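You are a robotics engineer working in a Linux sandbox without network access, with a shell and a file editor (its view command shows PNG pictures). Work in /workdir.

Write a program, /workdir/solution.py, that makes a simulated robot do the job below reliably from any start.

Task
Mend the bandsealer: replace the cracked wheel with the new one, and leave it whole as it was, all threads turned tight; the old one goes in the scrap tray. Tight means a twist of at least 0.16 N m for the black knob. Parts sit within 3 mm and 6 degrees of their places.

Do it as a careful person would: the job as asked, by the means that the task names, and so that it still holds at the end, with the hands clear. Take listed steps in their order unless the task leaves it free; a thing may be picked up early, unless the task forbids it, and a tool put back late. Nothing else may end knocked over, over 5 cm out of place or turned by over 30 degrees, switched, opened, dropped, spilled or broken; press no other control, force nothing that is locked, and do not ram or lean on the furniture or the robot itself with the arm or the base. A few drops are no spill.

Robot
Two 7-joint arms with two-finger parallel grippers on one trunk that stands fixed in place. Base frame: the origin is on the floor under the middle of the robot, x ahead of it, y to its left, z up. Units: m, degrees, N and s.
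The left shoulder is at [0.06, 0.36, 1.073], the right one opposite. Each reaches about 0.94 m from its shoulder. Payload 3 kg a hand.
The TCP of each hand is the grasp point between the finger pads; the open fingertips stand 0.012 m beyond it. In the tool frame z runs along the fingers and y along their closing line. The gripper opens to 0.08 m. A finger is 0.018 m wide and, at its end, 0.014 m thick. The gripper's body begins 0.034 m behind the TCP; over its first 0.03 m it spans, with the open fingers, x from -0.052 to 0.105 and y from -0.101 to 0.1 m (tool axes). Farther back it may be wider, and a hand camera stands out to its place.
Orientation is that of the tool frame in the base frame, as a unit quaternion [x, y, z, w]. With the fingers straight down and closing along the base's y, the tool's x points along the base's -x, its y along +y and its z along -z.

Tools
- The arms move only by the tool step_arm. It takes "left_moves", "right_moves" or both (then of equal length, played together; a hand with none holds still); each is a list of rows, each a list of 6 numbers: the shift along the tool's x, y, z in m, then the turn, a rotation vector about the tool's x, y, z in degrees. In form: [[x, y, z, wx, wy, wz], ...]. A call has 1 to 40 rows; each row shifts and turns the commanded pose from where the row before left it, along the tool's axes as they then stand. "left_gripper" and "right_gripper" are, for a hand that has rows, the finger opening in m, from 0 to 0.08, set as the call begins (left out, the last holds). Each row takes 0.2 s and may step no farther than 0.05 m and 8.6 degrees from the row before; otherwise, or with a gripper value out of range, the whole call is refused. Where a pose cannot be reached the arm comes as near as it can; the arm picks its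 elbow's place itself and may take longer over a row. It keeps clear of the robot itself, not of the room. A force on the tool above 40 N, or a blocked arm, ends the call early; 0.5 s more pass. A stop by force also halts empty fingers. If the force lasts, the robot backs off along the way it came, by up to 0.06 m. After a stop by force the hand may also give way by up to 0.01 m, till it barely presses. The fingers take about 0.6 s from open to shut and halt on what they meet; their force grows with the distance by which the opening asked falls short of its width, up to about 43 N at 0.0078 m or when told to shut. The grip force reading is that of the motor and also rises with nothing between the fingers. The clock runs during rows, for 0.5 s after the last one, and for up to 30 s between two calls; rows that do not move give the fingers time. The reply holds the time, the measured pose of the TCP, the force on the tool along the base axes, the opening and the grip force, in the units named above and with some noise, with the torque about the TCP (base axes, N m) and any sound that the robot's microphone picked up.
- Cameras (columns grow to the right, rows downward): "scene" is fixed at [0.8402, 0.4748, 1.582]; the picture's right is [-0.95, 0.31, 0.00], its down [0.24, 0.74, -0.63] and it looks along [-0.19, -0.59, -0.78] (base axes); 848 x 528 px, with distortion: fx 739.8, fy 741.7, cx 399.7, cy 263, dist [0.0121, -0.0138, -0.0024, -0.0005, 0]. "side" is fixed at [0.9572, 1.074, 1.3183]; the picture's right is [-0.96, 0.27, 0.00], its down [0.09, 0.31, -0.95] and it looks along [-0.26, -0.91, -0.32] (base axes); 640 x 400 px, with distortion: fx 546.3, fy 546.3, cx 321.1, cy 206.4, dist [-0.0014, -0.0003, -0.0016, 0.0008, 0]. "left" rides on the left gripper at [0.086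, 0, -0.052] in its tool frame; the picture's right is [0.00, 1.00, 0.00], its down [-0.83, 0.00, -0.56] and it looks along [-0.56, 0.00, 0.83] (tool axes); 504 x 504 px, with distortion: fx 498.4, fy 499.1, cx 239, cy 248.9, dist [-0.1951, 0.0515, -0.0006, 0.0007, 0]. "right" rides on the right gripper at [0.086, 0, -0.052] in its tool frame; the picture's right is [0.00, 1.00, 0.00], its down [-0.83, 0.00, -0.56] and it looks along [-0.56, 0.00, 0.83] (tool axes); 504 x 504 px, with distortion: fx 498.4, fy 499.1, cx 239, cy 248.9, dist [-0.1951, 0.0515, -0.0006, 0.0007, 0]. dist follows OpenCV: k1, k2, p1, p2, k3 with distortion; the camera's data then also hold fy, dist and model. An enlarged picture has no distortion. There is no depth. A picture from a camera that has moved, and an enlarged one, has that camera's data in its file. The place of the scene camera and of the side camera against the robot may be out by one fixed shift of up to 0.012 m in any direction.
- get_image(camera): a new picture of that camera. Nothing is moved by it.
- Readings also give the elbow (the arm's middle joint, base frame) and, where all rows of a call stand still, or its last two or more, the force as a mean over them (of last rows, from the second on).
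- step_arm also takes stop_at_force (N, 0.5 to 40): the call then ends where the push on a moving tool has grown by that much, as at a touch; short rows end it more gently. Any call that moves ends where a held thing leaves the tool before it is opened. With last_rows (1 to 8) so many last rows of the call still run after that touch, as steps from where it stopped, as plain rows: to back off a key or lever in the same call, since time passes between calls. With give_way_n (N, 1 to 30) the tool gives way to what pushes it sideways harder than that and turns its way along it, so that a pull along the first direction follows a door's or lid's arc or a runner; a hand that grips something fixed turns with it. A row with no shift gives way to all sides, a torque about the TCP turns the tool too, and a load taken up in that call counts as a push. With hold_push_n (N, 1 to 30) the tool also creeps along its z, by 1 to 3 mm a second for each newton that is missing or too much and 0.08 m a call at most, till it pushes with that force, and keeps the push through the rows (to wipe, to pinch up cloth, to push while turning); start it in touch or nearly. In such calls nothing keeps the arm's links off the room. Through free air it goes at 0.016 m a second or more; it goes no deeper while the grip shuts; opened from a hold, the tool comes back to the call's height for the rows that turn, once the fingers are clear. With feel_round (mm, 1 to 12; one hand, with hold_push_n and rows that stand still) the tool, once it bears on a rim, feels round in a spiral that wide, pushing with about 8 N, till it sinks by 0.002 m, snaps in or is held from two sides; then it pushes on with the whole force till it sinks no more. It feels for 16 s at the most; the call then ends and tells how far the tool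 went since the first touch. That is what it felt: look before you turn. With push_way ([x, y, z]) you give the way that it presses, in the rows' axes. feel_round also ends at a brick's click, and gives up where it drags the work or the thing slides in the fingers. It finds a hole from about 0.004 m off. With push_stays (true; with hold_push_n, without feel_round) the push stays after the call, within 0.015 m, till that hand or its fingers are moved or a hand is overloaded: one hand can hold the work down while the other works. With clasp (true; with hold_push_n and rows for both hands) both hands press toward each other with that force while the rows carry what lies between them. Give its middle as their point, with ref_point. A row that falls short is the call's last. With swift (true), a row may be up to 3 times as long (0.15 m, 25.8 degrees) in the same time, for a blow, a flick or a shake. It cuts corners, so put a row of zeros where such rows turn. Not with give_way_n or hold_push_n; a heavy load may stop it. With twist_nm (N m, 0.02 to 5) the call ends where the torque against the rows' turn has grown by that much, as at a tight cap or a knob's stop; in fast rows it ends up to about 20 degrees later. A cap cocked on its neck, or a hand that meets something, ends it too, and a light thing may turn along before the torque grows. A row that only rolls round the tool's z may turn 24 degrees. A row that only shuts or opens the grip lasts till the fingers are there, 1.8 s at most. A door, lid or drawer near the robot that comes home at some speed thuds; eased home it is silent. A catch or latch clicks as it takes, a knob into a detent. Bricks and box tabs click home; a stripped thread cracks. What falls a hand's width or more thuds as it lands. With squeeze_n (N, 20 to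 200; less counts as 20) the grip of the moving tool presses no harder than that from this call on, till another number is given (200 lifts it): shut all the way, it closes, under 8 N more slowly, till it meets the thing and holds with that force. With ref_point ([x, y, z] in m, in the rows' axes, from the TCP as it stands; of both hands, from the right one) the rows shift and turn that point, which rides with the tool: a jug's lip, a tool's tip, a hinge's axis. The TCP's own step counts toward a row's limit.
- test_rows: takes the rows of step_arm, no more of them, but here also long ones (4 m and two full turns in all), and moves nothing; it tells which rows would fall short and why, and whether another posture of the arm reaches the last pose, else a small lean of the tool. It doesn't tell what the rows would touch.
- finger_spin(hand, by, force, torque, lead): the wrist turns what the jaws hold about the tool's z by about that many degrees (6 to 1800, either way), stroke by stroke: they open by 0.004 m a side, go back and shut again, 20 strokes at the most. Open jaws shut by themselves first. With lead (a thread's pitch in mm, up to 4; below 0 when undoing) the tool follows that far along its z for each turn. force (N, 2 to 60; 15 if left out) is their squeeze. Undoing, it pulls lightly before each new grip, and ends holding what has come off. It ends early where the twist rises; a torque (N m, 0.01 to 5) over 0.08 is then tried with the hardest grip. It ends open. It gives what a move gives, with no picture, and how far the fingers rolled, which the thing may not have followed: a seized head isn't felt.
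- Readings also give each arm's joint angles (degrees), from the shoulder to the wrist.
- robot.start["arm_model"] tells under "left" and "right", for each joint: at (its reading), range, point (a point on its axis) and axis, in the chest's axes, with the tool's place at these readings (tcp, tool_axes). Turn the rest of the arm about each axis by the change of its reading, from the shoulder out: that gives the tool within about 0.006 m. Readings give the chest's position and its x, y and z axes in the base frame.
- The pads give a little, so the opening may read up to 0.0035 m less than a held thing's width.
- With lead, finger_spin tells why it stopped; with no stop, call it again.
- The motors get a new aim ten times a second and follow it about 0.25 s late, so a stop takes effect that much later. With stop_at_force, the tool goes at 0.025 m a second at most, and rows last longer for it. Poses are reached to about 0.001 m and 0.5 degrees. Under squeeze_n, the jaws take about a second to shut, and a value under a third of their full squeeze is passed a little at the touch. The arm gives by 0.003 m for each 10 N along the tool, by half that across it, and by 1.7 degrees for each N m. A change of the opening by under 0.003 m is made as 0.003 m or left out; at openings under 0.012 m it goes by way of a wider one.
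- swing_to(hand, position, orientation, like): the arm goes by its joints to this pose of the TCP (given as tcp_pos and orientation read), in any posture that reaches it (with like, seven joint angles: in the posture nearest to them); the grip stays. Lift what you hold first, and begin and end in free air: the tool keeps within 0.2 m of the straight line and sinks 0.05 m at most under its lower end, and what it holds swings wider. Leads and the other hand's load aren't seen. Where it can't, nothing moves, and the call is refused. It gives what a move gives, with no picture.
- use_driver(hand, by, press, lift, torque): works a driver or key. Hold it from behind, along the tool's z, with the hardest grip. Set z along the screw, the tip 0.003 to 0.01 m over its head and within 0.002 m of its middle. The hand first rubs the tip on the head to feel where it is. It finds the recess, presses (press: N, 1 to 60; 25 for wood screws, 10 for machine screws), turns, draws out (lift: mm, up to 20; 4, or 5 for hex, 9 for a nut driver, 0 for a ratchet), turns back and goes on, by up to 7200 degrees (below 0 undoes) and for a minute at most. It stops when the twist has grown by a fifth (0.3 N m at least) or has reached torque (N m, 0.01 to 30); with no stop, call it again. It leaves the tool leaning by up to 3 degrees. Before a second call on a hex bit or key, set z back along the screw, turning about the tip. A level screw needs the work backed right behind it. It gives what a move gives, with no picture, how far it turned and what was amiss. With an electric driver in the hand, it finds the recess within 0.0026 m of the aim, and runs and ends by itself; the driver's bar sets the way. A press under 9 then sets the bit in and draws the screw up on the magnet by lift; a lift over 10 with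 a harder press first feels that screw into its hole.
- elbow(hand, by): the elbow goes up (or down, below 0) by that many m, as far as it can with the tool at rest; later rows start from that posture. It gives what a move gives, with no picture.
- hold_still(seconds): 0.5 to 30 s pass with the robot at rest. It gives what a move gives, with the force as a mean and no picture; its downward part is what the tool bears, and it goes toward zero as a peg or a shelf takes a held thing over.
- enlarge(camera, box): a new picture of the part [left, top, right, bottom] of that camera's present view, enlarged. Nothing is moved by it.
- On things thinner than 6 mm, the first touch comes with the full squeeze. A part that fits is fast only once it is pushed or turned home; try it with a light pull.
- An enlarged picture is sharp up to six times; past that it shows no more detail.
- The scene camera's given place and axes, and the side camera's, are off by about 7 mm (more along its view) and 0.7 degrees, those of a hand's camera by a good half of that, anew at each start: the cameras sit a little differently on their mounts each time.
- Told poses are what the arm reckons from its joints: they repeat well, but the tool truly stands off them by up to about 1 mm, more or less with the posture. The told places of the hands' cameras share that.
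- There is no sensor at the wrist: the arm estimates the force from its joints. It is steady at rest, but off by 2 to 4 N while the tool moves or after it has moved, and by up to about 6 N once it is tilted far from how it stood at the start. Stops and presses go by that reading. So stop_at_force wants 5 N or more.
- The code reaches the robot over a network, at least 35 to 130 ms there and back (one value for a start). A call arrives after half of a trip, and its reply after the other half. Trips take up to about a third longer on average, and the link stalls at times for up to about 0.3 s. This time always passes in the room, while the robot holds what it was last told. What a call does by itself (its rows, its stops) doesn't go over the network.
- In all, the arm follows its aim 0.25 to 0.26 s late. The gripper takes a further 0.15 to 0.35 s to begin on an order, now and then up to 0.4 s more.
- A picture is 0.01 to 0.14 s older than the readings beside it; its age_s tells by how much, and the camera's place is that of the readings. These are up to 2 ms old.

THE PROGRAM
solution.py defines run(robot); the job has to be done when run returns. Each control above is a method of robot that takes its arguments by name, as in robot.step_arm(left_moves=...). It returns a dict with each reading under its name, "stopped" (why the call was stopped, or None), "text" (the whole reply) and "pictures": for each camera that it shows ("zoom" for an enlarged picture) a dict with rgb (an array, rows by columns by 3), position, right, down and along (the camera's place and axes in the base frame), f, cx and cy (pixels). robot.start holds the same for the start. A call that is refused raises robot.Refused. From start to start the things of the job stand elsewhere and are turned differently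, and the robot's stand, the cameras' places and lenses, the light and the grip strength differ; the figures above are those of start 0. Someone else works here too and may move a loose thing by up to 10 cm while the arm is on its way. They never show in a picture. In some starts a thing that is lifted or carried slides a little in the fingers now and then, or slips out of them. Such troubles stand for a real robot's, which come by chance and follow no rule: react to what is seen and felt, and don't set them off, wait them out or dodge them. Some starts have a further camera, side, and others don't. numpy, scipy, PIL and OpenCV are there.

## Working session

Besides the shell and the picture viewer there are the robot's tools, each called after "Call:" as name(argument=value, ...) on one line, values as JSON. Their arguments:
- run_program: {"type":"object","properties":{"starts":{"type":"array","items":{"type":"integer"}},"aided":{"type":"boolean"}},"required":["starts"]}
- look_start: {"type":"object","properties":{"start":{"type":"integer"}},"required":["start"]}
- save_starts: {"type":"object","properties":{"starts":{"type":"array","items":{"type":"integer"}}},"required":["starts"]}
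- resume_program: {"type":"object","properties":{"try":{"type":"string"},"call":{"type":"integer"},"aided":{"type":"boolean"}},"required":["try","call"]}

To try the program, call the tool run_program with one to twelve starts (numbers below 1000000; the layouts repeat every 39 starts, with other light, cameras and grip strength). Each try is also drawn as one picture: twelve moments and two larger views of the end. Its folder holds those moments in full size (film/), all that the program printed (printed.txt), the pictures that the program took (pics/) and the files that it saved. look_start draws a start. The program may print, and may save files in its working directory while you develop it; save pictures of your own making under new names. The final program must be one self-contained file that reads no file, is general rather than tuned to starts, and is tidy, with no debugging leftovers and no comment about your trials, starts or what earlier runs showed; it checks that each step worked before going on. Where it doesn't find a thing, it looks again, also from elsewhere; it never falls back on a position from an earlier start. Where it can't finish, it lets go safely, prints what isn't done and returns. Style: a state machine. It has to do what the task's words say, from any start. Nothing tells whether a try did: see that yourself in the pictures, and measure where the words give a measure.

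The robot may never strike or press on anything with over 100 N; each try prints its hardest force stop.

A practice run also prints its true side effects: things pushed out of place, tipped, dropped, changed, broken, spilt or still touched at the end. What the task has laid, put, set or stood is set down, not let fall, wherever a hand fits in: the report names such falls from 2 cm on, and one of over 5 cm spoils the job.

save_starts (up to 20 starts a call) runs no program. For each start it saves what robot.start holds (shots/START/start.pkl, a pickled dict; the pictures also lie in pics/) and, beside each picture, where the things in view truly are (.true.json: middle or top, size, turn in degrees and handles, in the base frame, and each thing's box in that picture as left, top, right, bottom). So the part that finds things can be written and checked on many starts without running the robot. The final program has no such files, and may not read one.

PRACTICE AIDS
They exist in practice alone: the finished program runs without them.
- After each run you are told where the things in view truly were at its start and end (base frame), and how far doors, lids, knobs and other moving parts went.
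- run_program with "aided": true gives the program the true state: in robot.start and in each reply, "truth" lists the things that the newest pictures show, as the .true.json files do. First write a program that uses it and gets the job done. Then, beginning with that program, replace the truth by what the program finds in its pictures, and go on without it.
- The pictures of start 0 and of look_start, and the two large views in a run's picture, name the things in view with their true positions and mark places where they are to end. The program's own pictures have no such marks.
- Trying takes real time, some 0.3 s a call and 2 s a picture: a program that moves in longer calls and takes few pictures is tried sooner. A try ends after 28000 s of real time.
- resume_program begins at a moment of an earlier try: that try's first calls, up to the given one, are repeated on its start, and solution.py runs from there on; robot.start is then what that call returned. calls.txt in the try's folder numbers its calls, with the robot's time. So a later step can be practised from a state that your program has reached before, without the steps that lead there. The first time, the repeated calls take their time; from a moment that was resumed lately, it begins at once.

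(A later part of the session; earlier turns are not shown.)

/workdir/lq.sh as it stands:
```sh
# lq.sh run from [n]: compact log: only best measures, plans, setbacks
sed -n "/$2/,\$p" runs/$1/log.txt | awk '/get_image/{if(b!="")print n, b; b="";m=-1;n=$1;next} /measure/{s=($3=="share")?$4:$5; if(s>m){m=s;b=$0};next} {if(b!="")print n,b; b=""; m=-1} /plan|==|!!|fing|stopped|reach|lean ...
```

```bash
cd /workdir; cat src/a_head.py src/d_hand.py
```

```text
"""Mend the band sealer: swap its cracked pressure wheel for the new one.

The job is a state machine (class Job). Parts are spotted by colour and then measured by fitting
their outlines in the hand cameras' pictures. What stands around is mapped by stereo, and each
grip is chosen for reach and clearance. Lengths are in m, angles in degrees, forces in N.
A pose is a 4x4 matrix; a part's pose lies at the middle of its top face.
"""
from collections import Counter
from dataclasses import dataclass
from enum import Enum
from functools import cached_property, partial
from itertools import product
from typing import Callable

import cv2
import numpy as np
from scipy.ndimage import gaussian_filter1d, map_coordinates
from scipy.optimize import least_squares
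from scipy.spatial.transform import Rotation, Slerp

UP = np.array([0.0, 0.0, 1.0])

# The parts.
WHEEL_R, WHEEL_H, TYRE_CHAMFER = 0.026, 0.024, 0.0015
HUB_R, HUB_H, HOLE_HALF = 0.016, 0.001, 0.0063
KNOB_R, KNOB_H, KNOB_LOBE, KNOB_CHAMFER, BORE_R = 0.0148, 0.020, 0.0006, 0.0011, 0.0041
TRAY_HALF, TRAY_H, TRAY_WALL = np.array([0.055, 0.065]), 0.03, 0.004
THREAD_PITCH = 1.25  # mm
THREAD_LENGTH = 0.008  # the knob takes its thread this far above its seat
TIGHT = 0.35  # N m, with a margin over the 0.16 that the job asks

# The sealer's frame: on the shaft, level with the seated wheel's top; y points to the drive wheel.
DECK_Z, BENCH_Z, STUD_TOP = -0.030, -0.096, 0.013
DRIVE_WHEEL, DRIVE_WHEEL_R = np.array([0.0, 0.0539, -0.001]), 0.0259
PULLEYS, PULLEY_R = np.array([[x, y, -0.0072] for x in (-0.0656, -0.1373) for y in (0.0126, 0.0406)]), 0.0114
HEATERS = np.array([[x, y, -0.010] for x in (-0.09, -0.11) for y in (0.013, 0.041)])
BARE_DECK = np.array([[x, y, DECK_Z] for x in (-0.08, -0.12) for y in (-0.025, 0.085)])
DECK_BOX = (-0.153, 0.088, -0.038, 0.102, DECK_Z)  # x from, x to, y from, y to, top
SEALER_BOXES = [DECK_BOX, (-0.15, -0.052, -0.001, 0.054, -0.006), (0.043, 0.067, -0.05, -0.038, -0.045),
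                (-0.175, 0.11, 0.018, 0.046, -0.088)]
SEALER_POSTS = [(DRIVE_WHEEL, DRIVE_WHEEL_R), (DRIVE_WHEEL + 0.006 * UP, 0.005), (STUD_TOP * UP, 0.008)]
KNOB_REST = np.array([0.064, 0.078, DECK_Z])
RESTS = np.array([KNOB_REST, [0.056, -0.004, DECK_Z], [0.058, 0.012, DECK_Z], [-0.22, -0.05, BENCH_Z],
                  *([x, -0.1, BENCH_Z] for x in (-0.16, -0.08, 0.0))])  # on the deck, and on the bench before it

# The robot. The camera mount's columns are the picture's right, down and along, and its place.
CAMERA_MOUNT = np.array([[0, -0.8264, -0.563, 0.086], [1, 0, 0, 0], [0, -0.563, 0.8264, -0.052], [0, 0, 0, 1]])
WRIST_BACK, WRIST_ASIDE, ARM_R = 0.207, 0.088, 0.062  # from the TCP to the wrist's middle, and the links' radius
WRIST_BULGE = (-0.015, 0.025, 0.065)  # the wrist is like balls of that radius, this far to the left of its middle
HAND_BOXES = [(-0.022, 0.022, -0.103, 0.103, -0.05, -0.034), (-0.031, 0.031, -0.103, 0.103, -0.11, -0.05),
              (-0.053, -0.03, -0.017, 0.017, -0.085, -0.046), (0.07, 0.111, -0.015, 0.015, -0.09, -0.049)]
FINGER_TAPER = ([-0.034, -0.022, 0.012], [0.027, 0.027, 0.014])  # places along the tool, and thickness there
PAD_MIDDLE = 0.005  # the middle of the pads' contact with a part lies this far beyond the TCP
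FRONT = np.array([0.42, 0.0])  # the free space before the robot, from which a hand looks around
USUAL_BENCH = 0.74  # the height at which the search begins; the real one is measured
HIGH, LOW = 0.36, 0.18  # the TCP's heights over the bench to look around, and to look closer
CRUISE = 0.13  # its least height on the way, which clears the loose things wherever they may have been moved
HOVER = 0.06  # how far the TCP stands off a part to measure it
TAKE_PLAY, LEAVE_PLAY = 0.015, 0.008  # the fingers stand so much wider than a part to take it, and to leave it
TOUCH, PULL, SQUEEZE = 8.0, 25.0, 40.0
STILL = [0.0] * 6
FAINT, FAIR, GOOD = 0.2, 0.4, 0.65  # ratings of a part's fit to a picture
LEVEL = 5.0  # a part that is measured to tilt by less stands flat
SHAFT_LEAN = 22  # the most that a tool may lean while it takes a wheel off the shaft or puts one on
TRIES = 5  # of each step of the job


# ------------------------------------------------------------------------------------------ poses

def pose(position, rotation=np.eye(3)):
    matrix = np.eye(4)
    matrix[:3, :3], matrix[:3, 3] = rotation, position
    return matrix


def turn(axis, angle):
    return Rotation.from_euler(axis, angle, degrees=True).as_matrix()


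def yawed(angle, position=(0, 0, 0)):
    return pose(position, turn("z", angle))


def nudge(matrix, x):
    """The pose shifted by x[:3] and turned by the rotation vector x[3:], along its own axes."""
    return matrix @ pose(x[:3], Rotation.from_rotvec(x[3:], degrees=True).as_matrix())


def raised(matrix, height):
    return pose(height * UP) @ matrix


def backed(tool, distance=HOVER):
    return tool @ pose(-distance * UP)


def apply(matrix, points):
    return np.asarray(points) @ matrix[:3, :3].T + matrix[:3, 3]


def inverse(matrix):
    return np.linalg.inv(matrix)


def unit(vectors):
    return vectors / np.linalg.norm(vectors, axis=-1, keepdims=True)


def yaw_of(matrix):
    """Heading of a pose, read from its y axis, which stays level when a tool leans."""
    return np.degrees(np.arctan2(-matrix[..., 0, 1], matrix[..., 1, 1]))


def tilt_of(matrix):
    return np.degrees(np.arccos(np.clip(matrix[..., 2, 2], -1, 1)))


def lean_of(tool):
    return 180 - tilt_of(tool)


def levelled(matrix):
    return yawed(yaw_of(matrix), matrix[:3, 3])


def wrap(angle, period=360.0):
    return (angle + period / 2) % period - period / 2


def tool_pose(position, yaw, lean=0.0):
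    """Fingers down, the camera facing along yaw; a positive lean tips the fingers that way too."""
    return pose(position, turn("z", yaw) @ turn("y", 180 - lean))


def apart(a, b):
    """Distance and angle between two poses."""
    angle = Rotation.from_matrix(a[:3, :3].T @ b[:3, :3]).magnitude()
    return np.linalg.norm(a[:3, 3] - b[:3, 3]), np.degrees(angle)


def sideways(a, b):
    """The level distance between two poses."""
    return np.linalg.norm(a[:2, 3] - b[:2, 3])


# Grips on a round part: a row for each hold and lean, a column for each yaw. The plain rows come first;
# the others hold the part off its middle or by its brim, which serves only to get it out of a tight spot.
LEANS, YAWS = (-35, -25, -5, 5, 25, 35, *range(-70, 71, 10)), range(0, 360, 10)
HOLDS = [(ahead, 0, higher) for higher in (0, 0.004) for ahead in (0, 0.006, -0.006, 0.012, -0.012)]
GRIPS = np.array([[yawed(yaw) @ backed(tool_pose(hold - PAD_MIDDLE * UP, 0, lean), PAD_MIDDLE) for yaw in YAWS]
                  for hold in HOLDS for lean in LEANS])
GRIP_COSTS = np.array([[(np.linalg.norm(hold) / 0.004) ** 2] for hold in HOLDS for _ in LEANS])
PLAIN_ROWS, ALL_ROWS = np.arange(len(LEANS)), np.arange(len(GRIPS))

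# The ways in which a dropped part may lie, and the angles from which a part settles flat when let go.
TOPPLES = [turn("z", yaw) @ turn("y", tilt) @ turn("z", -yaw)
           for tilt, end, step in ((20, 360, 45), (42, 360, 30), (66, 360, 22.5), (90, 180, 15))
           for yaw in np.arange(0, end, step)]
TIPS = (0, 15, -15, 30, -30)


# ------------------------------------------------------------------------------------------ hands

class Setback(Exception):
    """A step did not work out; the job recovers and tries again."""


class Hand:
    """One arm with its gripper and camera. Both hands share one dict of the latest readings."""

    def __init__(self, robot, name, readings):
        self.robot, self.name, self.readings = robot, name, readings
        model = readings["arm_model"][name]
        self.shoulder = np.add(readings["chest position"], model["point"][0])
        self.roll_sense, self.roll_middle = np.sign(model["axis"][6][2]), np.mean(model["range"][6])
        self.mount, self.mount_rating = CAMERA_MOUNT, 0.0  # the camera's best known place on the tool
        self.part, self.held = None, None  # what it holds, and that part's pose in the tool frame
        self.misses = []  # poses that it failed to reach

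    @property
    def tool(self):
        rotation = Rotation.from_quat(self.readings[self.name + "_orientation"]).as_matrix()
        return pose(self.readings[self.name + "_tcp_pos"], rotation)

    @property
    def opening(self):
        return self.readings[self.name + "_opening"]

    @property
    def calibrated(self):
        return self.mount_rating > 0

    @property
    def skin(self):
        """Points on the hand and on what it holds, in the tool frame."""
        skin = hand_skin(self.opening)
        return np.vstack([skin, apply(self.held, [*self.part.foot, *self.part.rims])]) if self.part else skin

    def call(self, control, **arguments):
        reply = getattr(self.robot, control)(**arguments)
        self.readings.update(reply)
        return reply

    def azimuth(self, tools):
        offset = tools[..., :2, 3] - self.shoulder[:2]
        return np.degrees(np.arctan2(offset[..., 1], offset[..., 0]))

    def roll(self, tools):
        """About how far the last joint would stand from the middle of its range."""
        return wrap(yaw_of(tools) - self.azimuth(tools) - self.roll_sense * self.roll_middle)

    def turn_between(self, start, goal):
        """The change of yaw from a pose like the present one to a goal, the way that the wrist can."""
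        short = wrap(yaw_of(goal) - yaw_of(start))
        rolled = self.roll_sense * (self.readings[self.name + "_joint angles"][6] - self.roll_middle)
        wanted = self.roll(goal) - rolled + wrap(self.azimuth(goal) - self.azimuth(start))
        return np.where(abs(short) < 5, short, wanted + wrap(short - wanted))

    def wrist(self, tools):
        along = tools[..., :3, 2]
        flange = tools[..., :3, 3] - WRIST_BACK * along
        outward = flange - self.shoulder
        return flange - WRIST_ASIDE * unit(outward - along * (outward * along).sum(-1, keepdims=True))

    def stretch(self, tools):
        return np.linalg.norm(self.wrist(tools) - self.shoulder, axis=-1)

    def strain(self, tools):
        """The cost of poses for the arm: 0 well within its reach, infinite beyond it."""
        stretch, roll = self.stretch(tools), abs(self.roll(tools))
        cost = (np.maximum(abs(stretch - 0.47) - 0.18, 0) / 0.04) ** 2 + (roll / 125) ** 6
        for miss in self.misses:
            near = np.linalg.norm(tools[..., :3, 3] - miss[:3, 3], axis=-1) < 0.1
            cost += 10 * (near & (np.linalg.norm(tools[..., :3, :3] - miss[:3, :3], axis=(-2, -1)) < 0.5))
        return np.where((stretch > 0.235) & (stretch < 0.714) & (roll < 155), cost, np.inf)

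    def path(self, start, goal, step):
        """Poses along the straight way from start to goal, drawn in where that would be out of reach."""
        yaw, change = yaw_of(start), float(self.turn_between(start, goal))
        leans = Rotation.from_matrix([turn("z", -yaw) @ start[:3, :3], turn("z", -yaw - change) @ goal[:3, :3]])
        angle = abs(change) + np.degrees((leans[0].inv() * leans[1]).magnitude())
        shares = np.linspace(0, 1, 2 + int(max(apart(start, goal)[0] / step, angle / 8)))
        poses = np.array([pose((1 - s) * start[:3, 3] + s * goal[:3, 3], turn("z", yaw + s * change) @ lean)
                          for s, lean in zip(shares, Slerp([0, 1], leans)(shares).as_matrix())])
        stretch = self.stretch(poses)
        excess = np.maximum(stretch - max(stretch[0], stretch[-1], 0.7), 0)
        poses[:, :3, 3] += excess[:, None] * unit(self.shoulder - self.wrist(poses))
        return poses

    def step(self, rows, **options):
        """Play some rows. Tells whether they ran to their end."""
        stopped = self.call("step_arm", **{self.name + "_moves": rows}, **options)["stopped"]
        self.check_grip()
        return not stopped

    def move(self, goal, step=0.03, guard=None):
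        """Go straight to a pose; with guard (N), stop at a touch. Tells whether the way was free."""
        poses = self.path(self.tool, goal, step)
        steps = inverse(poses[:-1]) @ poses[1:]
        turns = Rotation.from_matrix(steps[:, :3, :3]).as_rotvec(degrees=True)
        rows = np.hstack([steps[:, :3, 3], turns]).tolist() + [STILL]
        options, count = ({"stop_at_force": guard}, 40) if guard else ({}, 9)
        for first in range(0, len(rows), count):
            if first and not guard:
                self.raise_elbow()
            if not self.step(rows[first:first + count], **options):
                return False
        return True

    def raise_elbow(self):
        """Long turns swing the elbow aside, where it could meet a wall; bring it back up."""
        heading = unit((self.wrist(self.tool) - self.shoulder) * [1, 1, 0])
        if abs(np.cross(heading, self.readings[self.name + "_elbow"] - self.shoulder)[2]) > 0.1:
            self.call("elbow", hand=self.name, by=0.1)

    def go(self, goal, step=0.03, guard=None):
        """A move that has to arrive."""
        if self.move(goal, step, guard) and apart(self.tool, goal)[0] > 0.002:
            self.move(goal, 0.005, TOUCH)
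        distance, angle = apart(self.tool, goal)
        if distance > 0.004 or angle > 3:
            self.misses.append(goal)
            raise Setback(f"the {self.name} hand stopped {distance * 1000:.0f} mm short")

    def settle(self, goal, within):
        """Take up the sideways error that the joints' friction leaves of a move."""
        for _ in range(4):
            level = raised(goal, self.tool[2, 3] - goal[2, 3])
            distance, angle = apart(self.tool, level)
            if distance < within and angle < 0.7:
                break
            self.move(level, 0.003, TOUCH)

    def grip(self, opening):
        self.call("step_arm", **{self.name + "_moves": [STILL], self.name + "_gripper": opening}, squeeze_n=SQUEEZE)

    def open(self, opening):
        if abs(self.opening - opening) > 0.003:
            self.grip(opening)

    def check_grip(self):
        if self.part and self.opening < 2 * self.part.radius - 0.008:
            part, self.part = self.part, None
            part.lose(self.tool)
            raise Setback(f"the {part.name} slipped out of the fingers")

    def view(self):
        """A picture of the hand's camera. Until the camera's place is sure, the picture serves to measure that, too."""
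        picture, tool = self.call("get_image", camera=self.name)["pictures"][self.name], self.tool
        if self.mount_rating < 0.85 and not self.part:
            mount, rating = measure_mount(View(picture, tool @ CAMERA_MOUNT, tool, self.opening))
            if rating > max(self.mount_rating, 0.5):
                self.mount, self.mount_rating = mount, rating
        return View(picture, tool @ self.mount, tool, self.opening)
```

```bash
cd /workdir; sh lq.sh 028_start255 "== fit_new" 70 220
```

```text
== fit_new cpu 70
   plan new wheel right yaw(sealer) -135 lean 0 off [0.0 -0.0 -2.0] gap 17 strain 1.3 None
168  new wheel share 0.99 d 0.14 tilt 0.4 err [-0.1 0.8 -1.4] yaw -0.0 tt 0
171  new wheel share 1.00 d 0.10 tilt 0.9 err [-0.3 0.4 -0.9] yaw -0.2 tt 0
172 step r 1 gripper=0.0  t 449.1 [0.8334 -0.3657 0.7608] yaw 45.0 lean 0.3 w 0.0514 E [0.3821 -0.4 1.11]  
177  new wheel share 0.89 d 0.10 tilt 1.2 err [-0.5 -0.5 -0.8] yaw 0.5 tt 0
181  new wheel share 0.87 d 0.10 tilt 1.0 err [-0.3 -0.0 -0.2] yaw 0.5 tt 0
186 step r 17 g8 t 471.1 [0.5601 -0.1717 0.8436] yaw -56.5 lean 0.4 w 0.0509 E [0.2429 -0.3239 1.3409] STOP 15 (right hand): touch
181 187 step r 2 _push_n=12 l_round=3 ush_way=[-0.0046004600460046 -0.004340434043404341 0.9999799979997999] t 477.2 [0.5599 -0.1708 0.8436] yaw -56.9 lean 0.2 w 0.0509 E [0.243 -0.3219 1.3411] STOP 2 (right hand): it sa
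!! setback the new wheel does not go down over the shaft
== recover cpu 77
189  new wheel share 0.84 d 0.10 tilt 0.1 err [0.0 0.2 -0.3] yaw 0.8 tt 0
193 194 step r 9 t 489.7 [0.5228 -0.2791 0.918] yaw -50.1 lean 10.0 w 0.0336 E [0.161 -0.3491 1.3832] STOP 9 (right hand): the held thing left the tool;  
!! setback the new wheel slipped out of the fingers
== fit_new cpu 80
197  new wheel share 1.00 d 0.56 tilt 0.6 err [4.8 2.2 -4.1] yaw 1.1 tt 0
204  new wheel share 1.00 d 0.32 tilt 0.3 err [1.9 -0.1 -2.7] yaw 0.7 tt 0
   plan new wheel right yaw(sealer) -60 lean -20 off [-1.0 2.0 -2.0] gap 14 strain 0.1 None
214  new wheel share 0.93 d 0.14 tilt 0.3 err [-0.8 1.2 -1.5] yaw 0.6 tt 0
217  new wheel share 0.97 d 0.10 tilt 0.4 err [-0.6 1.1 -1.2] yaw 0.9 tt 0
218 step r 1 gripper=0.0  t 528.8 [0.7621 -0.3637 0.7605] yaw 120.9 lean 20.2 w 0.0518 E [0.3551 -0.411 1.2032]  
224  new wheel share 0.88 d 0.10 tilt 0.4 err [-0.4 -0.1 -0.8] yaw 0.1 tt 0
234  new wheel share 0.91 d 0.14 tilt 0.1 err [0.3 -0.1 -0.9] yaw 0.6 tt 0
== start_knob cpu 94
   plan knob right yaw(sealer) -130 lean 0 off [0.0 -0.0 -3.0] gap 22 strain 0.0 None
239  knob share 0.81 d 0.14 tilt 0.5 err [-0.6 1.0 0.2] yaw 0.6 tt 0
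   plan knob right yaw(sealer) -121 lean 0 off [0.0 0.0 -3.0] gap 18 strain 0.0 None
241  knob share 0.82 d 0.14 tilt 0.4 err [-0.8 0.8 0.2] yaw 0.4 tt 0
244  knob share 0.93 d 0.10 tilt 0.7 err [-0.6 0.6 0.1] yaw 0.6 tt 0
245 step r 1 gripper=0.0  t 574.7 [0.4845 -0.2425 0.8237] yaw 58.8 lean 0.3 w 0.0293 E [0.2091 -0.3501 1.3641]  
250  knob share 0.93 d 0.10 tilt 0.5 err [-0.2 0.4 0.2] yaw 0.6 tt 0
253 step r 7 g8 t 587.4 [0.5612 -0.1714 0.8665] yaw -49.7 lean 0.6 w 0.0293 E [0.2278 -0.322 1.35] STOP 6 (right hand): touch
250 254 step r 2 _push_n=12 l_round=3 ush_way=[-0.004740389600770313 0.008810158206499217 0.9999499536570862] t 594.5 [0.5594 -0.1705 0.8616] yaw -49.6 lean 0.5 w 0.0293 E [0.2299 -0.3209 1.3491] STOP 2 (right hand): it 
255 fing r 0 by=360 force=25 lead=1.25 torque=0.35 t 623.0 [0.5596 -0.1707 0.8601] yaw -49.7 lean 0.5 w 0.0454 E [0.2259 -0.31 1.3499]  ['fingers rolled: 360.0' 'strokes: 3']
== tighten cpu 102
258  knob share 0.66 d 0.12 tilt 0.2 err [-0.3 0.5 -0.5] yaw -0.2 tt 0
260 fing r 0 by=720 force=25 lead=1.25 torque=0.35 t 692.4 [0.5597 -0.1708 0.8565] yaw 89.8 lean 0.6 w 0.0451 E [0.2381 -0.3361 1.346]  ['fingers rolled: 720.0' 'strokes: 6']
265  knob share 0.62 d 0.12 tilt 0.3 err [-0.5 0.6 -0.2] yaw -0.1 tt 0
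267 fing r 0 by=720 force=25 lead=1.25 torque=0.35 t 766.8 [0.5594 -0.1713 0.8529] yaw 89.6 lean 0.8 w 0.0449 E [0.24 -0.3371 1.344]  ['fingers rolled: 720.0' 'strokes: 6']
272  knob share 0.60 d 0.12 tilt 0.2 err [-0.3 0.6 -0.3] yaw 0.3 tt 0
274 fing r 0 by=720 force=25 lead=1.25 torque=0.35 t 825.4 [0.5598 -0.1702 0.8535] yaw 58.6 lean 0.8 w 0.0446 E [0.238 -0.3321 1.345] the twist at the wrist rose to the torque asked for ['fingers rolled: 374.0' 'strokes:
279  knob share 0.62 d 0.12 tilt 0.2 err [-0.5 0.6 0.0] yaw 0.4 tt 0
== check cpu 107
283  cracked wheel share 0.71 d 0.42 tilt 0.4 err [1.6 1.4 1.3] yaw 0.3 tt 0
285 elbo r 0 by=0.1 t 844.8 [0.3577 -0.4119 1.1435] yaw -10.7 lean 3.6 w 0.0497 E [-0.1093 -0.3849 1.351]  ['right hand out of reach approached as far as the arm can: row 1']
```

```bash
cd /workdir; cat lg.sh lq.sh; cat src/z_debug.py; sh lg.sh 028_start255 "== fit_new" 45 260
```

```text
# lg.sh run from-pattern [n] [width]
sed -n "/$2/,\$p" runs/$1/log.txt | grep -v get_image | awk '/measure/{c++; if(c>3) next} !/measure/{c=0} {print}' | head -${3:-60} | sed 's/t_force=8.0/g8/; s/ueeze_n=40.0//; s/truetilt/tt/; s/, / /g; s/ Mz [-0-9.]*//; s/ q7 [-0-9.]*//; s/stopped in row/STOP/; s/the commanded pose.*measured one//; s/the force on the tool changed by as much.*/touch/' | cut -c1-${4:-330}
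# lq.sh run from [n]: compact log: only best measures, plans, setbacks
sed -n "/$2/,\$p" runs/$1/log.txt | awk '/get_image/{if(b!="")print n, b; b="";m=-1;n=$1;next} /measure/{s=($3=="share")?$4:$5; if(s>m){m=s;b=$0};next} {if(b!="")print n,b; b=""; m=-1} /plan|==|!!|fing|stopped|reach|leant|gripper=0.0 |INJ/{print}' | head -${3:-60} | sed 's/t_force=8.0/g8/; s/ueeze_n=40.0//; s/truetilt/tt/; s/, / /g; s/ Mz [-0-9.]*//; s/ q7 [-0-9.]*//; s/stopped in row/STOP/; s/the commanded pose.*measured one//; s/the force on the tool changed by as much.*/touch/; s/   measure//; s/ moved \[[^]]*\]//; s/ F \[[^]]*\]//' | cut -c1-${4:-220}


# ---- development layer
import pickle, sys, time as _t
_LOG = open("log.txt", "w"); _SH = []; _TR = {}; _N = [0]; _J = []
def _six(m): return np.r_[m[:3, 3] * 1000, Rotation.from_matrix(m[:3, :3]).as_rotvec(degrees=True)].round(1).tolist()
def _log(*a): print(*a, file=_LOG, flush=True)
class _Spy:
    def __init__(s, r): s._r = r; s.start = r.start; s.Refused = r.Refused
    def __getattr__(s, n):
        f = getattr(s._r, n)
        def g(**k):
            r = f(**k); _N[0] += 1
            for t in r.get("truth") or []: _TR[t["name"]] = t
            h = k.get("hand") or ("left" if "left_moves" in k else "right")
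            if n in ("get_image", "enlarge"): _log(_N[0], n, k.get("camera"))
            elif n == "test_rows": _log(_N[0], n, r["text"][:200])
            else:
                extra = [l for l in r["text"].split("\n") if not l.startswith(("left_", "right_", "chest", "time", "left joints", "right joints", "stops so", "stopped"))]
                T = pose(r[h + "_tcp_pos"], Rotation.from_quat(r[h + "_orientation"]).as_matrix())
                _log(_N[0], n[:4], h[0], len(k.get(h + "_moves", [])), *[f"{a[-7:]}={b}" for a, b in k.items() if "moves" not in a and a != "hand"], "t", r["time"], r[h + "_tcp_pos"],
                     "yaw %.1f lean %.1f" % (yaw_of(T), 180 - tilt_of(T)), "F", r[h + "_ft_force"], "Mz", r[h + "_moment"][2], "w", r[h + "_opening"], "q7", r[h + "_joint angles"][-1], "E", r[h + "_elbow"], (r["stopped"] or "")[:360], extra or "")
            return r
        return g
def _wrapm(cls, name, post):
    f = getattr(cls, name)
    def g(self, *a, **k):
        r = f(self, *a, **k); post(self, r, *a, **k); return r
    setattr(cls, name, g)
_TN = {"knob": "black knob"}
def _pm(part, r, view, guess, *a, **k):
    t = _TR.get(_TN.get(part.name, part.name)); e = ""
    if t:
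        e = "err %s yaw %.1f truetilt %s" % (((part.middle(r[0]) - t["centre"]) * 1000).round(1).tolist(), wrap(yaw_of(r[0]) - t["yaw"] - (22.5 if part.name == "knob" else 0), part.symmetry), t["tilt"])
    _log("   measure", part.name, "share %.2f" % r[1], "d %.2f" % apart(view.camera, r[0])[0], "moved", _six(inverse(guess) @ r[0]), "tilt %.1f" % tilt_of(r[0]), e)
_wrapm(Part, "measure", _pm)
def _pv(h, v):
    _SH.append(dict(n=_N[0], hand=h.name, held=h.held if h.part else None, pic=h.readings["pictures"][h.name], tool=v.tool, opening=v.opening, mount=h.mount, truth=dict(_TR), state=_J[0].state.name))
_wrapm(Hand, "view", _pv)
def _pp(w, r, part, berth):
    h, tool, rest = r; loc = inverse(part.pose) @ tool
    _log("   plan", part.name, h.name, "yaw(sealer) %.0f lean %.0f" % (yaw_of(inverse(w.sealer) @ tool), np.degrees(np.arctan2(-tool[2, 0], -tool[2, 2]))), "off", (loc[:3, 3] * 1000).round().tolist(),
         "gap %.0f" % (1000 * w.room.clearance(h, tool[None], hand_skin(2 * part.radius + TAKE_PLAY))[0]), "strain %.1f" % h.strain(tool), rest and apply(inverse(w.sealer), rest.places[0][:3, 3]).round(3).tolist())
_wrapm(Worker, "plan", _pp)
_fo = fit_outline
def fit_outline(view, guess, outline, *a, **k):
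    r = _fo(view, guess, outline, *a, **k)
    if outline in (sealer_outline, finger_outline): _log("   fit", outline.__name__, "share %.2f" % r[1], "moved", _six(inverse(guess) @ r[0]), "at", _six(r[0]))
    return r
_st = spot_tray
def spot_tray(*a, **k):
    R = _st(*a, **k); t = _TR.get("scrap tray"); r = R[0] if R else (0, None)
    _log("   tray %.2f" % r[0], r[1] is not None and (r[1][:2, 3].round(3), round(float(yaw_of(r[1])))), t and (t["centre"], t["yaw"] % 180))
    return R
for _s in State:
    if hasattr(Job, _s.name.lower()):
        def _mk(name):
            f = getattr(Job, name)
            def g(self):
                _log("==", name, "cpu %.0f" % _t.process_time())
                try: return f(self)
                except Setback as e: _log("!! setback", e); raise
            setattr(Job, name, g)
        _mk(_s.name.lower())
def run(robot):
    job = Job(_Spy(robot)); _J.append(job)
    try: job.run()
    finally:
        print(dict((k.name, v) for k, v in job.visits.items() if v != 1), job.state.name)
        pickle.dump(dict(shots=_SH, points=job.room.points, sealer=job.sealer, tray=job.tray), open("dump.pkl", "wb"))
== fit_new cpu 70
   plan new wheel right yaw(sealer) -135 lean 0 off [0.0 -0.0 -2.0] gap 17 strain 1.3 None
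162 step r 1 gripper=0.067  t 433.6 [0.3801 -0.2371 0.825] yaw 9.1 lean 9.8 F [0.3 2.4 0.5] w 0.0667 E [0.1539 -0.337 1.385]  
163 step r 3 t 435.8 [0.3804 -0.2374 0.8688] yaw 9.1 lean 9.8 F [0.0 1.8 0.2] w 0.0667 E [0.0951 -0.3169 1.3949]  
164 step r 9 t 438.2 [0.6366 -0.3106 0.8677] yaw 29.5 lean 4.6 F [0.0 3.3 0.7] w 0.0667 E [0.2659 -0.4009 1.3232]  
165 step r 8 t 440.4 [0.8355 -0.3678 0.8668] yaw 44.9 lean 0.5 F [-1.9 1.6 2.0] w 0.0667 E [0.3691 -0.405 1.168]  
166 step r 2 g8 t 441.4 [0.8357 -0.3665 0.8693] yaw 45.4 lean 0.3 F [-1.3 1.5 1.4] w 0.0667 E [0.368 -0.4061 1.1729]  
167 step r 3 t 442.6 [0.8358 -0.366 0.8193] yaw 44.9 lean 0.2 F [0.2 1.3 1.8] w 0.0667 E [0.3751 -0.405 1.146]  
   measure new wheel share 0.99 d 0.14 moved [-1.6 0.7 1.2 0.1 0.4 -0.2] tilt 0.4 err [-0.1 0.8 -1.4] yaw -0.0 tt 0
169 step r 2 t 444.4 [0.834 -0.3668 0.7954] yaw 45.4 lean 0.2 F [-0.5 1.9 1.2] w 0.0667 E [0.378 -0.405 1.1341]  
170 step r 8 g8 t 446.6 [0.8335 -0.3656 0.7609] yaw 45.4 lean 0.3 F [-0.3 1.5 1.7] w 0.0667 E [0.3821 -0.3999 1.111]  
   measure new wheel share 1.00 d 0.10 moved [-0.2 -0.3 0.5 -0.2 0.8 -0.2] tilt 0.9 err [-0.3 0.4 -0.9] yaw -0.2 tt 0
172 step r 1 gripper=0.0  t 449.1 [0.8334 -0.3657 0.7608] yaw 45.0 lean 0.3 F [0.7 2.1 1.6] w 0.0514 E [0.3821 -0.4 1.11]  
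173 step r 4 t_force=25.0 t 450.5 [0.8337 -0.3659 0.7724] yaw 45.0 lean 0.3 F [-1.2 1.6 0.1] w 0.0514 E [0.3809 -0.401 1.118]  
174 step r 5 t 453.3 [0.8332 -0.3658 0.8786] yaw 45.0 lean 0.3 F [0.2 2.7 0.9] w 0.0514 E [0.3661 -0.406 1.177]  
175 step r 9 t 455.9 [0.6577 -0.2402 0.8795] yaw -21.7 lean 0.3 F [-0.2 2.3 -0.3] w 0.0511 E [0.272 -0.361 1.321]  
176 step r 6 t 457.6 [0.5608 -0.1709 0.8803] yaw -58.8 lean 0.4 F [1.4 1.3 -0.5] w 0.0511 E [0.2201 -0.3268 1.3561]  
   measure new wheel share 0.89 d 0.10 moved [-0.4 0.6 -4.4 -0.1 1.1 -2.5] tilt 1.2 err [-0.5 -0.5 -0.8] yaw 0.5 tt 0
178 step r 2 t 459.6 [0.561 -0.1711 0.8898] yaw -58.7 lean 0.3 F [2.0 1.7 -0.1] w 0.0511 E [0.214 -0.3272 1.3589]  
179 step r 2 t 460.6 [0.5599 -0.1712 0.8912] yaw -56.8 lean 0.4 F [0.4 3.0 -0.6] w 0.0511 E [0.2122 -0.3279 1.36]  
180 step r 2 t 461.6 [0.56 -0.1714 0.8859] yaw -56.9 lean 0.3 F [0.1 2.5 0.4] w 0.0511 E [0.216 -0.3269 1.358]  
   measure new wheel share 0.87 d 0.10 moved [0.0 0.0 -0.0 -0.1 1.1 0.0] tilt 1.0 err [-0.3 -0.0 -0.2] yaw 0.5 tt 0
182 step r 4 g8 t 463.8 [0.56 -0.1715 0.878] yaw -56.5 lean 0.4 F [-0.1 2.1 1.4] w 0.0511 E [0.221 -0.3269 1.3552]  
183 step r 6 g8 t 465.6 [0.5593 -0.1713 0.8652] yaw -56.5 lean 0.4 F [-0.1 1.5 1.9] w 0.0511 E [0.2291 -0.326 1.351]  
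184 step r 2 g8 t 466.6 [0.5609 -0.1712 0.865] yaw -56.9 lean 0.7 F [-0.4 1.0 1.7] w 0.0509 E [0.2302 -0.327 1.3502]  
185 step r 2 g8 t 467.6 [0.56 -0.1719 0.8654] yaw -56.5 lean 0.4 F [0.1 1.5 0.8] w 0.0509 E [0.229 -0.3261 1.3512]  
186 step r 17 g8 t 471.1 [0.5601 -0.1717 0.8436] yaw -56.5 lean 0.4 F [-0.7 0.5 2.6] w 0.0509 E [0.2429 -0.3239 1.3409] STOP 15 (right hand): touch
187 step r 2 _push_n=12 l_round=3 ush_way=[-0.0046004600460046 -0.004340434043404341 0.9999799979997999] t 477.2 [0.5599 -0.1708 0.8436] yaw -56.9 lean 0.2 F [0.2 -0.5 1.6] w 0.0509 E [0.243 -0.3219 1.3411] STOP 2 (right hand): it sank and bears again or is he
!! setback the new wheel does not go down over the shaft
== recover cpu 77
188 step r 10 t_force=25.0 t 479.8 [0.5603 -0.1699 0.8827] yaw -56.9 lean 0.2 F [-0.4 1.5 -1.3] w 0.0509 E [0.218 -0.3248 1.3569]  
   measure new wheel share 0.84 d 0.10 moved [-0.1 0.0 -5.9 0.1 0.5 -0.7] tilt 0.1 err [0.0 0.2 -0.3] yaw 0.8 tt 0
190 step r 2 t 482.0 [0.56 -0.17 0.8928] yaw -56.9 lean 0.2 F [1.0 2.7 -1.1] w 0.0509 E [0.2109 -0.325 1.3601]  
191 step r 9 t 484.4 [0.4067 -0.2642 1.0786] yaw -59.5 lean 17.9 F [0.1 2.6 -0.6] w 0.0509 E [-0.0282 -0.3467 1.387]  
192 step r 2 t 485.4 [0.3897 -0.2753 1.0992] yaw -60.0 lean 20.1 F [1.3 1.4 -1.2] w 0.0509 E [-0.0469 -0.3491 1.381]  
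   tray 0.92 (array([ 0.369 -0.239]) 159) ([0.367 -0.239 0.755] 160.0)
194 step r 9 t 489.7 [0.5228 -0.2791 0.918] yaw -50.1 lean 10.0 F [-1.4 2.0 1.1] w 0.0336 E [0.161 -0.3491 1.3832] STOP 9 (right hand): the held thing left the tool;  
!! setback the new wheel slipped out of the fingers
== fit_new cpu 80
195 step r 1 gripper=0.05  t 491.7 [0.5228 -0.279 0.918] yaw -50.2 lean 10.0 F [-0.7 1.7 0.9] w 0.0497 E [0.1601 -0.349 1.384]  
196 step r 8 t 494.0 [0.4795 -0.2621 1.0987] yaw -19.9 lean 20.0 F [-0.2 2.0 -0.6] w 0.0497 E [0.082 -0.3479 1.3991]  
   measure new wheel share 1.00 d 0.56 moved [9.9 -2.7 -2.6 -0.0 -0.6 11.1] tilt 0.6 err [4.8 2.2 -4.1] yaw 1.1 tt 0
   measure new wheel share 0.03 d 0.52 moved [-13.5 0.7 7.7 -0.0 0.0 22.1] tilt 0.1 err [-40.7 17.6 6.2] yaw 12.1 tt 0
198 step r 3 t 496.7 [0.4424 -0.2494 1.0984] yaw -20.0 lean 20.0 F [1.9 2.2 0.5] w 0.0497 E [0.046 -0.3468 1.3991]  
200 step r 3 t 498.0 [0.466 -0.2994 1.0986] yaw -20.0 lean 20.1 F [-0.8 2.7 0.5] w 0.0497 E [0.0659 -0.352 1.399]  
```

```bash
cd /workdir; cat src/c_fit.py
```

```text
# ----------------------------------------------------------------------------------- outline fits
# An outline is a list of edges (points, towards, image): the image rises across the edge in the
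# direction "towards". All are given in the frame of the thing that they belong to.

def circle(radius, z, count=48):
    angles = np.linspace(0, 2 * np.pi, count, endpoint=False)
    return np.stack([radius * np.cos(angles), radius * np.sin(angles), np.full(count, float(z))], 1)


def side_on(eye):
    """Whether an eye, given in a part's frame, is too low to make out its face."""
    return abs(unit(eye)[2]) < 0.15


def line(a, b, towards, image, count=10):
    return np.linspace(a, b, count), np.tile(np.asarray(towards, float), (count, 1)), image


def rim(radius, z, image, sign=1, count=48):
    return circle(radius, z, count), sign * circle(1.0, 0, count), image


def arc(radius, z, image, eye, near, side, sign=1, count=48, chamfer=0.0):
    """The half of a cylinder's upper (side 1) or lower (side -1) rim that is near the eye, or the other half."""
    points, outward = circle(radius, z, count), circle(1.0, 0, count)
    facing, elevation = ((eye - points) * outward).sum(1), abs(eye[2] - z)
    points -= chamfer * np.where((abs(facing) > elevation)[:, None], outward, side * UP)
    facing *= 1 if near else -1
    order = np.roll(np.arange(count), -facing.argmin())
    order = order[facing[order] > 0]
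    return points[order], sign * (outward[order] * (not side_on(eye)) + 0.2 * side * UP), image


def drum(radius, top, foot, image, eye, **style):
    """The two arcs that bound a cylinder as the eye sees it."""
    return [arc(radius, top, image, eye, eye[2] < top, 1, **style),
            arc(radius, foot, image, eye, eye[2] > foot, -1, **style)]


def flanks(section, top, foot, image, eye):
    """The two lines that bound a prism's sides as the eye sees it."""
    sights = section - eye
    bearings = np.arctan2(np.cross(-eye, sights)[:, 2], sights[:, :2] @ -eye[:2])
    corners = section[[bearings.argmin(), bearings.argmax()]]
    count = int(10 * np.hypot(*unit(eye)[:2]) ** 2)
    return [line(corner + top * UP, corner + foot * UP, unit(corner), image, count) for corner in corners]


def tyre_outline(view, eye):
    top, foot = -HUB_H, HUB_H - WHEEL_H
    return (drum(WHEEL_R, top, foot, view.colourless, eye, chamfer=TYRE_CHAMFER)
            + flanks(circle(WHEEL_R, 0), top - TYRE_CHAMFER, foot + TYRE_CHAMFER, view.colourless, eye))


def wheel_outline(view, eye):
    edges = tyre_outline(view, eye)
    if not side_on(eye):
        edges += drum(HUB_R, -0.0002, -HUB_H, view.colourless, eye, sign=-1)
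        for quarter in range(4):
            out, along = turn("z", 90 * quarter)[:, :2].T
            edges.append(line(HOLE_HALF * (out - 0.75 * along), HOLE_HALF * (out + 0.75 * along), out, view.light))
    return edges


def knob_outline(view, eye):
    def lobed(points):
        angle = np.arctan2(points[:, 1], points[:, 0])
        return points * (1 - KNOB_LOBE / KNOB_R * np.outer(1 - np.cos(8 * angle), [1, 1, 0]))

    top, foot = -KNOB_CHAMFER, KNOB_CHAMFER - KNOB_H
    arcs = drum(KNOB_R, 0, -KNOB_H, view.shade, eye, count=96, chamfer=KNOB_CHAMFER)
    edges = flanks(lobed(circle(KNOB_R, 0, 96)), top, foot, view.shade, eye)
    if not side_on(eye):
        arcs.append(arc(KNOB_R, top, view.shade, eye, True, 0, sign=-1, count=96))
        edges.append(rim(BORE_R, 0, view.shade))
    return edges + [(lobed(points), towards, image) for points, towards, image in arcs]


def sealer_outline(view, eye):
    """The tyre of the wheel on the shaft, and the tops of the drive wheel and the pulleys."""
    discs = [(DRIVE_WHEEL, rim(DRIVE_WHEEL_R, 0, view.light, sign=-1))]
    discs += [(middle, rim(PULLEY_R, 0, view.colourless, sign=-1, count=24)) for middle in PULLEYS]
    return tyre_outline(view, eye) + [(points + middle, towards, image) for middle, (points, towards, image) in discs]


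def finger_outline(view, eye):
    """The edges of the dark finger pads, in the frame of the camera on its nominal mount."""
    half, top, tip, thick, edges = 0.0086, -0.00613, 0.00948, 0.0094, []
    for side in (-1, 1):
        near, far, outer = (side * (view.opening / 2 + y) for y in (0.0025, thick - 0.002, thick))
        edges += [line([half, outer, top + 0.002], [half, outer, tip - 0.003], [0, side, 0], view.light),
                  line([half, near, top], [half, far, top], [-1, 0, 0], view.light),
                  line([half - 0.0005, near, tip], [half - 0.0005, far, tip], [1, 0, 1], view.light)]
    return [(apply(inverse(CAMERA_MOUNT), points), towards @ CAMERA_MOUNT[:3, :3], image)
            for points, towards, image in edges]


def projected(view, frame, outline):
    """For each edge of an outline: its points, their pixels, the normals there, and its image."""
    local = inverse(view.camera) @ frame
    for points, towards, image in outline(view, inverse(local)[:3, 3]):
        if len(points) >= 3:
            uv = view.pixels(apply(local, points))
            tangent = np.gradient(uv, axis=0)
            normal = tangent[:, ::-1] * [1, -1] / (np.linalg.norm(tangent, axis=1, keepdims=True) + 1e-9)
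            normal *= np.sign(((view.pixels(apply(local, points + 1e-4 * towards)) - uv) * normal).sum(1))[:, None]
            yield points, uv, normal, image


def sweep(view, frame, outline, radius):
    """Slide an outline of about this radius over the picture, nearer and farther too.

    Gives the best contrast across its edges, and the pose where that is found.
    """
    local = apply(inverse(view.camera), frame[:3, 3])
    scale, middle = view.focal[0] / max(local[2], 0.05), view.pixels(local)
    step = max(0.001 * scale, 1.5)
    across = np.arange(-7, 8) * step
    zooms = 1 + np.arange(-3, 4) * min(0.7 * step / (radius * scale), 0.012 / max(local[2], 0.05))
    trials = np.stack(np.meshgrid(across, across, zooms), -1).reshape(-1, 1, 3)
    total, count = 0, 0
    for _, uv, normal, image in projected(view, frame, outline):
        centres = middle + trials[..., :2] + (uv - middle) * trials[..., 2:]
        outer, inner = (view.sample(image, centres + side * 0.8 * step * normal, np.nan) for side in (1, -1))
        total, count = total + np.nansum(np.clip((outer - inner) / 0.15, -1, 1), 1), count + len(uv)
    *shift, zoom = trials[np.argmax(total), 0]
    sight = view.sights(np.add(middle, shift))
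    moved = unit(sight) * np.linalg.norm(local) / zoom - local
    return np.max(total) / count, pose(view.camera[:3, :3] @ moved) @ frame


def find_edges(view, frame, outline, reach, masked):
    """Search across each edge of an outline; gives model points, pixels found, edge normals and the count tried."""
    steps = np.arange(-reach, reach + 0.01, 0.25)
    found, tried, total = [], 0, 0
    for points, uv, normal, image in projected(view, frame, outline):
        across = uv[:, None] + steps[:, None] * normal[:, None]
        profile = map_coordinates(image, [across[..., 1], across[..., 0]], order=1, mode="nearest")
        slope = gaussian_filter1d(profile, 3 + reach / 4, axis=1, order=1, mode="nearest") / 0.25
        peak = (slope * (1 - 0.5 * (steps / reach) ** 2)).argmax(1)
        inner, row = np.clip(peak, 1, len(steps) - 2), np.arange(len(uv))
        before, at, after = slope[row, inner - 1], slope[row, inner], slope[row, inner + 1]
        offset = steps[inner] + np.clip((before - after) / np.minimum(before - 2 * at + after, -1e-9), -4, 4) / 8
        seen = (uv > 3).all(1) & (uv < view.size - 4).all(1)
        if masked:
            seen[seen] = view.clear[uv[seen, 1].astype(int), uv[seen, 0].astype(int)]
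        good = seen & (peak == inner) & (at > 0.008)
        tried, total = tried + seen.sum(), total + len(seen)
        found.append((points[good], (uv + offset[:, None] * normal)[good], normal[good]))
    return (*(np.concatenate(column) for column in zip(*found)), max(tried, 0.45 * total))


def fit_outline(view, guess, outline, slack, reaches=(0.0012, 0.0007, 0.0005), masked=True):
    """Refine a pose by its outline. slack: how far each of the six coordinates is free to stray.

    Gives the pose and the share of the visible outline that was found where the pose puts it.
    """
    x, slack, to_camera = np.zeros(6), np.asarray(slack, float), inverse(view.camera)
    scale = view.focal[0] / max(apart(view.camera, guess)[0], 0.11)
    for reach in np.clip(scale * np.array(reaches), 2.5, 16):
        points, pixels, normals, tried = find_edges(view, nudge(guess, x * slack), outline, reach, masked)
        if len(points) < 20:
            return guess, 0.0

        def misses(x):
            return ((view.pixels(apply(to_camera @ nudge(guess, x * slack), points)) - pixels) * normals).sum(1)

        def residuals(x):
            return np.append(np.arcsinh(misses(x) / (0.15 * reach)), x)

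        x = least_squares(residuals, x, loss="soft_l1", f_scale=1.0, max_nfev=15).x
    return nudge(guess, x * slack), float((abs(misses(x)) < 1.0).sum() / tried)


def measure_mount(view):
    """The hand camera's true place on the tool, from where it sees the fingers, and a rating of that."""
    points, towards, _ = zip(*finger_outline(view, None))
    points, towards = np.concatenate(points), np.concatenate(towards)
    across, deep = np.arange(-0.010, 0.0101, 0.001), np.arange(-0.02, 0.0201, 0.001)
    shifts = np.stack(np.meshgrid(across, across, deep), -1).reshape(-1, 1, 3)
    shade = cv2.GaussianBlur(view.shade, (0, 0), 1.5)
    outer, inner = (view.sample(shade, view.pixels(points + shifts + step * towards), np.nan)
                    for step in (0.001, -0.001))
    guess = view.camera @ pose(shifts[np.nansum(np.clip(outer - inner, -0.5, 0.5), 1).argmax(), 0])
    slack, reaches = [0.003] * 3 + [0.01, 0.01, 0.3], (0.002, 0.001, 0.0005, 0.0005)
    seen, share = fit_outline(view, guess, finger_outline, slack, reaches, masked=False)
    return CAMERA_MOUNT @ inverse(seen) @ view.camera, share


@dataclass(eq=False)
class Part:
    """A loose part, alike on both faces: what it looks like, how it is gripped, and where it was last seen."""
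    name: str
    colour: str
    face_outline: Callable  # its outline for an eye above its middle
    radius: float
    height: float
    symmetry: int  # it looks the same when turned by this angle
    keyed: bool  # whether it matters how it is turned
    depth: float  # the TCP grips it this far under its top
    pose: np.ndarray = None  # None while its place is not known
    last: np.ndarray = None  # where to look for it first
    set_down: bool = True  # False from when it is picked up until it is put down again

    @property
    def foot(self):
        """Points spread over its underside."""
        return np.vstack([circle(self.radius * share, -self.height, 24) for share in (0.2, 0.6, 1)])

    @property
    def rims(self):
        return np.vstack([circle(self.radius - 0.0005, z, 24) for z in (0, -self.height)])

    @property
    def flip(self):
        return pose(-self.height * UP, turn("x", 180))

    def middle(self, place):
        return apply(place, -self.height / 2 * UP)

    def toppled(self, place):
        """Poses with the same middle, in all the ways in which it may lie."""
        return [pose(self.middle(place), rotation) @ pose(self.height / 2 * UP) for rotation in TOPPLES]

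    def flat(self, place):
        """The pose into which it settles from a tipped one."""
        return yawed(yaw_of(place), np.append(self.middle(place)[:2], self.underside(place) + self.height))

    def tipped(self, tools, tip):
        """Tool poses that set it down on its rim, tipped by an angle, in place of flat."""
        rise = self.radius * abs(np.sin(np.radians(tip))) + (self.height - self.depth) * (np.cos(np.radians(tip)) - 1)
        return raised(tools @ pose(np.zeros(3), turn("y", tip)), rise)

    def stayed(self, before, after):
        change = inverse(before) @ after
        distance, angle = apart(np.eye(4), change)
        return distance < 0.004 and (angle if self.keyed else tilt_of(change)) < 8

    def note(self, place):
        self.pose = place if tilt_of(place) > LEVEL else levelled(place)

    def lose(self, near):
        self.pose, self.last = None, near[:3, 3]

    def outline(self, view, eye):
        if eye[2] > -self.height / 2:
            return self.face_outline(view, eye)
        return [(apply(self.flip, points), towards @ self.flip[:3, :3], image)
                for points, towards, image in self.face_outline(view, apply(self.flip, eye))]

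    def underside(self, place):
        """The height of its lowest point."""
        return apply(place, self.rims)[:, 2].min()

    def likeness(self, view, place):
        """How well its colour fills its silhouette at a pose, and ends there: 1 at best."""
        inside = np.zeros(view.clear.shape, np.uint8)
        cv2.fillConvexPoly(inside, cv2.convexHull(np.rint(view.project(apply(place, self.rims))).astype(np.int32)), 1)
        width = 0.25 * self.radius * view.focal[0] / apart(view.camera, place)[0]
        disc = cv2.getStructuringElement(cv2.MORPH_ELLIPSE, (2 * round(width) + 1,) * 2)
        bands = ((inside > cv2.erode(inside, disc)) & view.clear, (cv2.dilate(inside, disc) > inside) & view.clear)
        tint = -view.shade if self.colour == "dark" else view.colours[self.colour]
        filled, spilt = (tint[band].mean() if band.any() else np.nan for band in bands)
        return np.nan_to_num(np.clip((filled - spilt) / 0.7, 0, 1))

    def measure(self, view, guess, others=(), tilt=0.3):
        """Its pose near a guess or near any of some other poses, and a rating of that: 1 at best."""
        def likeliest(starts, count):
            swept = [sweep(view, start, self.outline, self.radius) for start in starts]
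            return [place for _, place in sorted(swept, key=lambda item: -item[0])[:count]]

        def fit(start):
            place, share = fit_outline(view, start, self.outline, [0.003] * 3 + [tilt, tilt, self.symmetry / 6])
            return place, share * self.likeness(view, place)

        tilt = 5.0 if len(others) or tilt_of(guess) > LEVEL else tilt
        places = likeliest([guess, *others], 2 + len(others) // 10) if len(others) else [guess]
        turns = [yawed(self.symmetry * quarter / 4) for quarter in range(4)]
        fits = [fit(guess)] + [fit(start) for place in places for start in likeliest([place @ t for t in turns], 2)]
        found, rating = fit(max(fits, key=lambda item: item[1] * (1.1 if item is fits[0] else 1))[0])
        if found[:3, 2] @ guess[:3, 2] < 0:
            found = found @ self.flip
        turned, face_seen = yaw_of(inverse(guess) @ found), not side_on(apply(inverse(found), view.camera[:3, 3]))
        return found @ yawed(wrap(turned, self.symmetry) * face_seen - turned), rating
```

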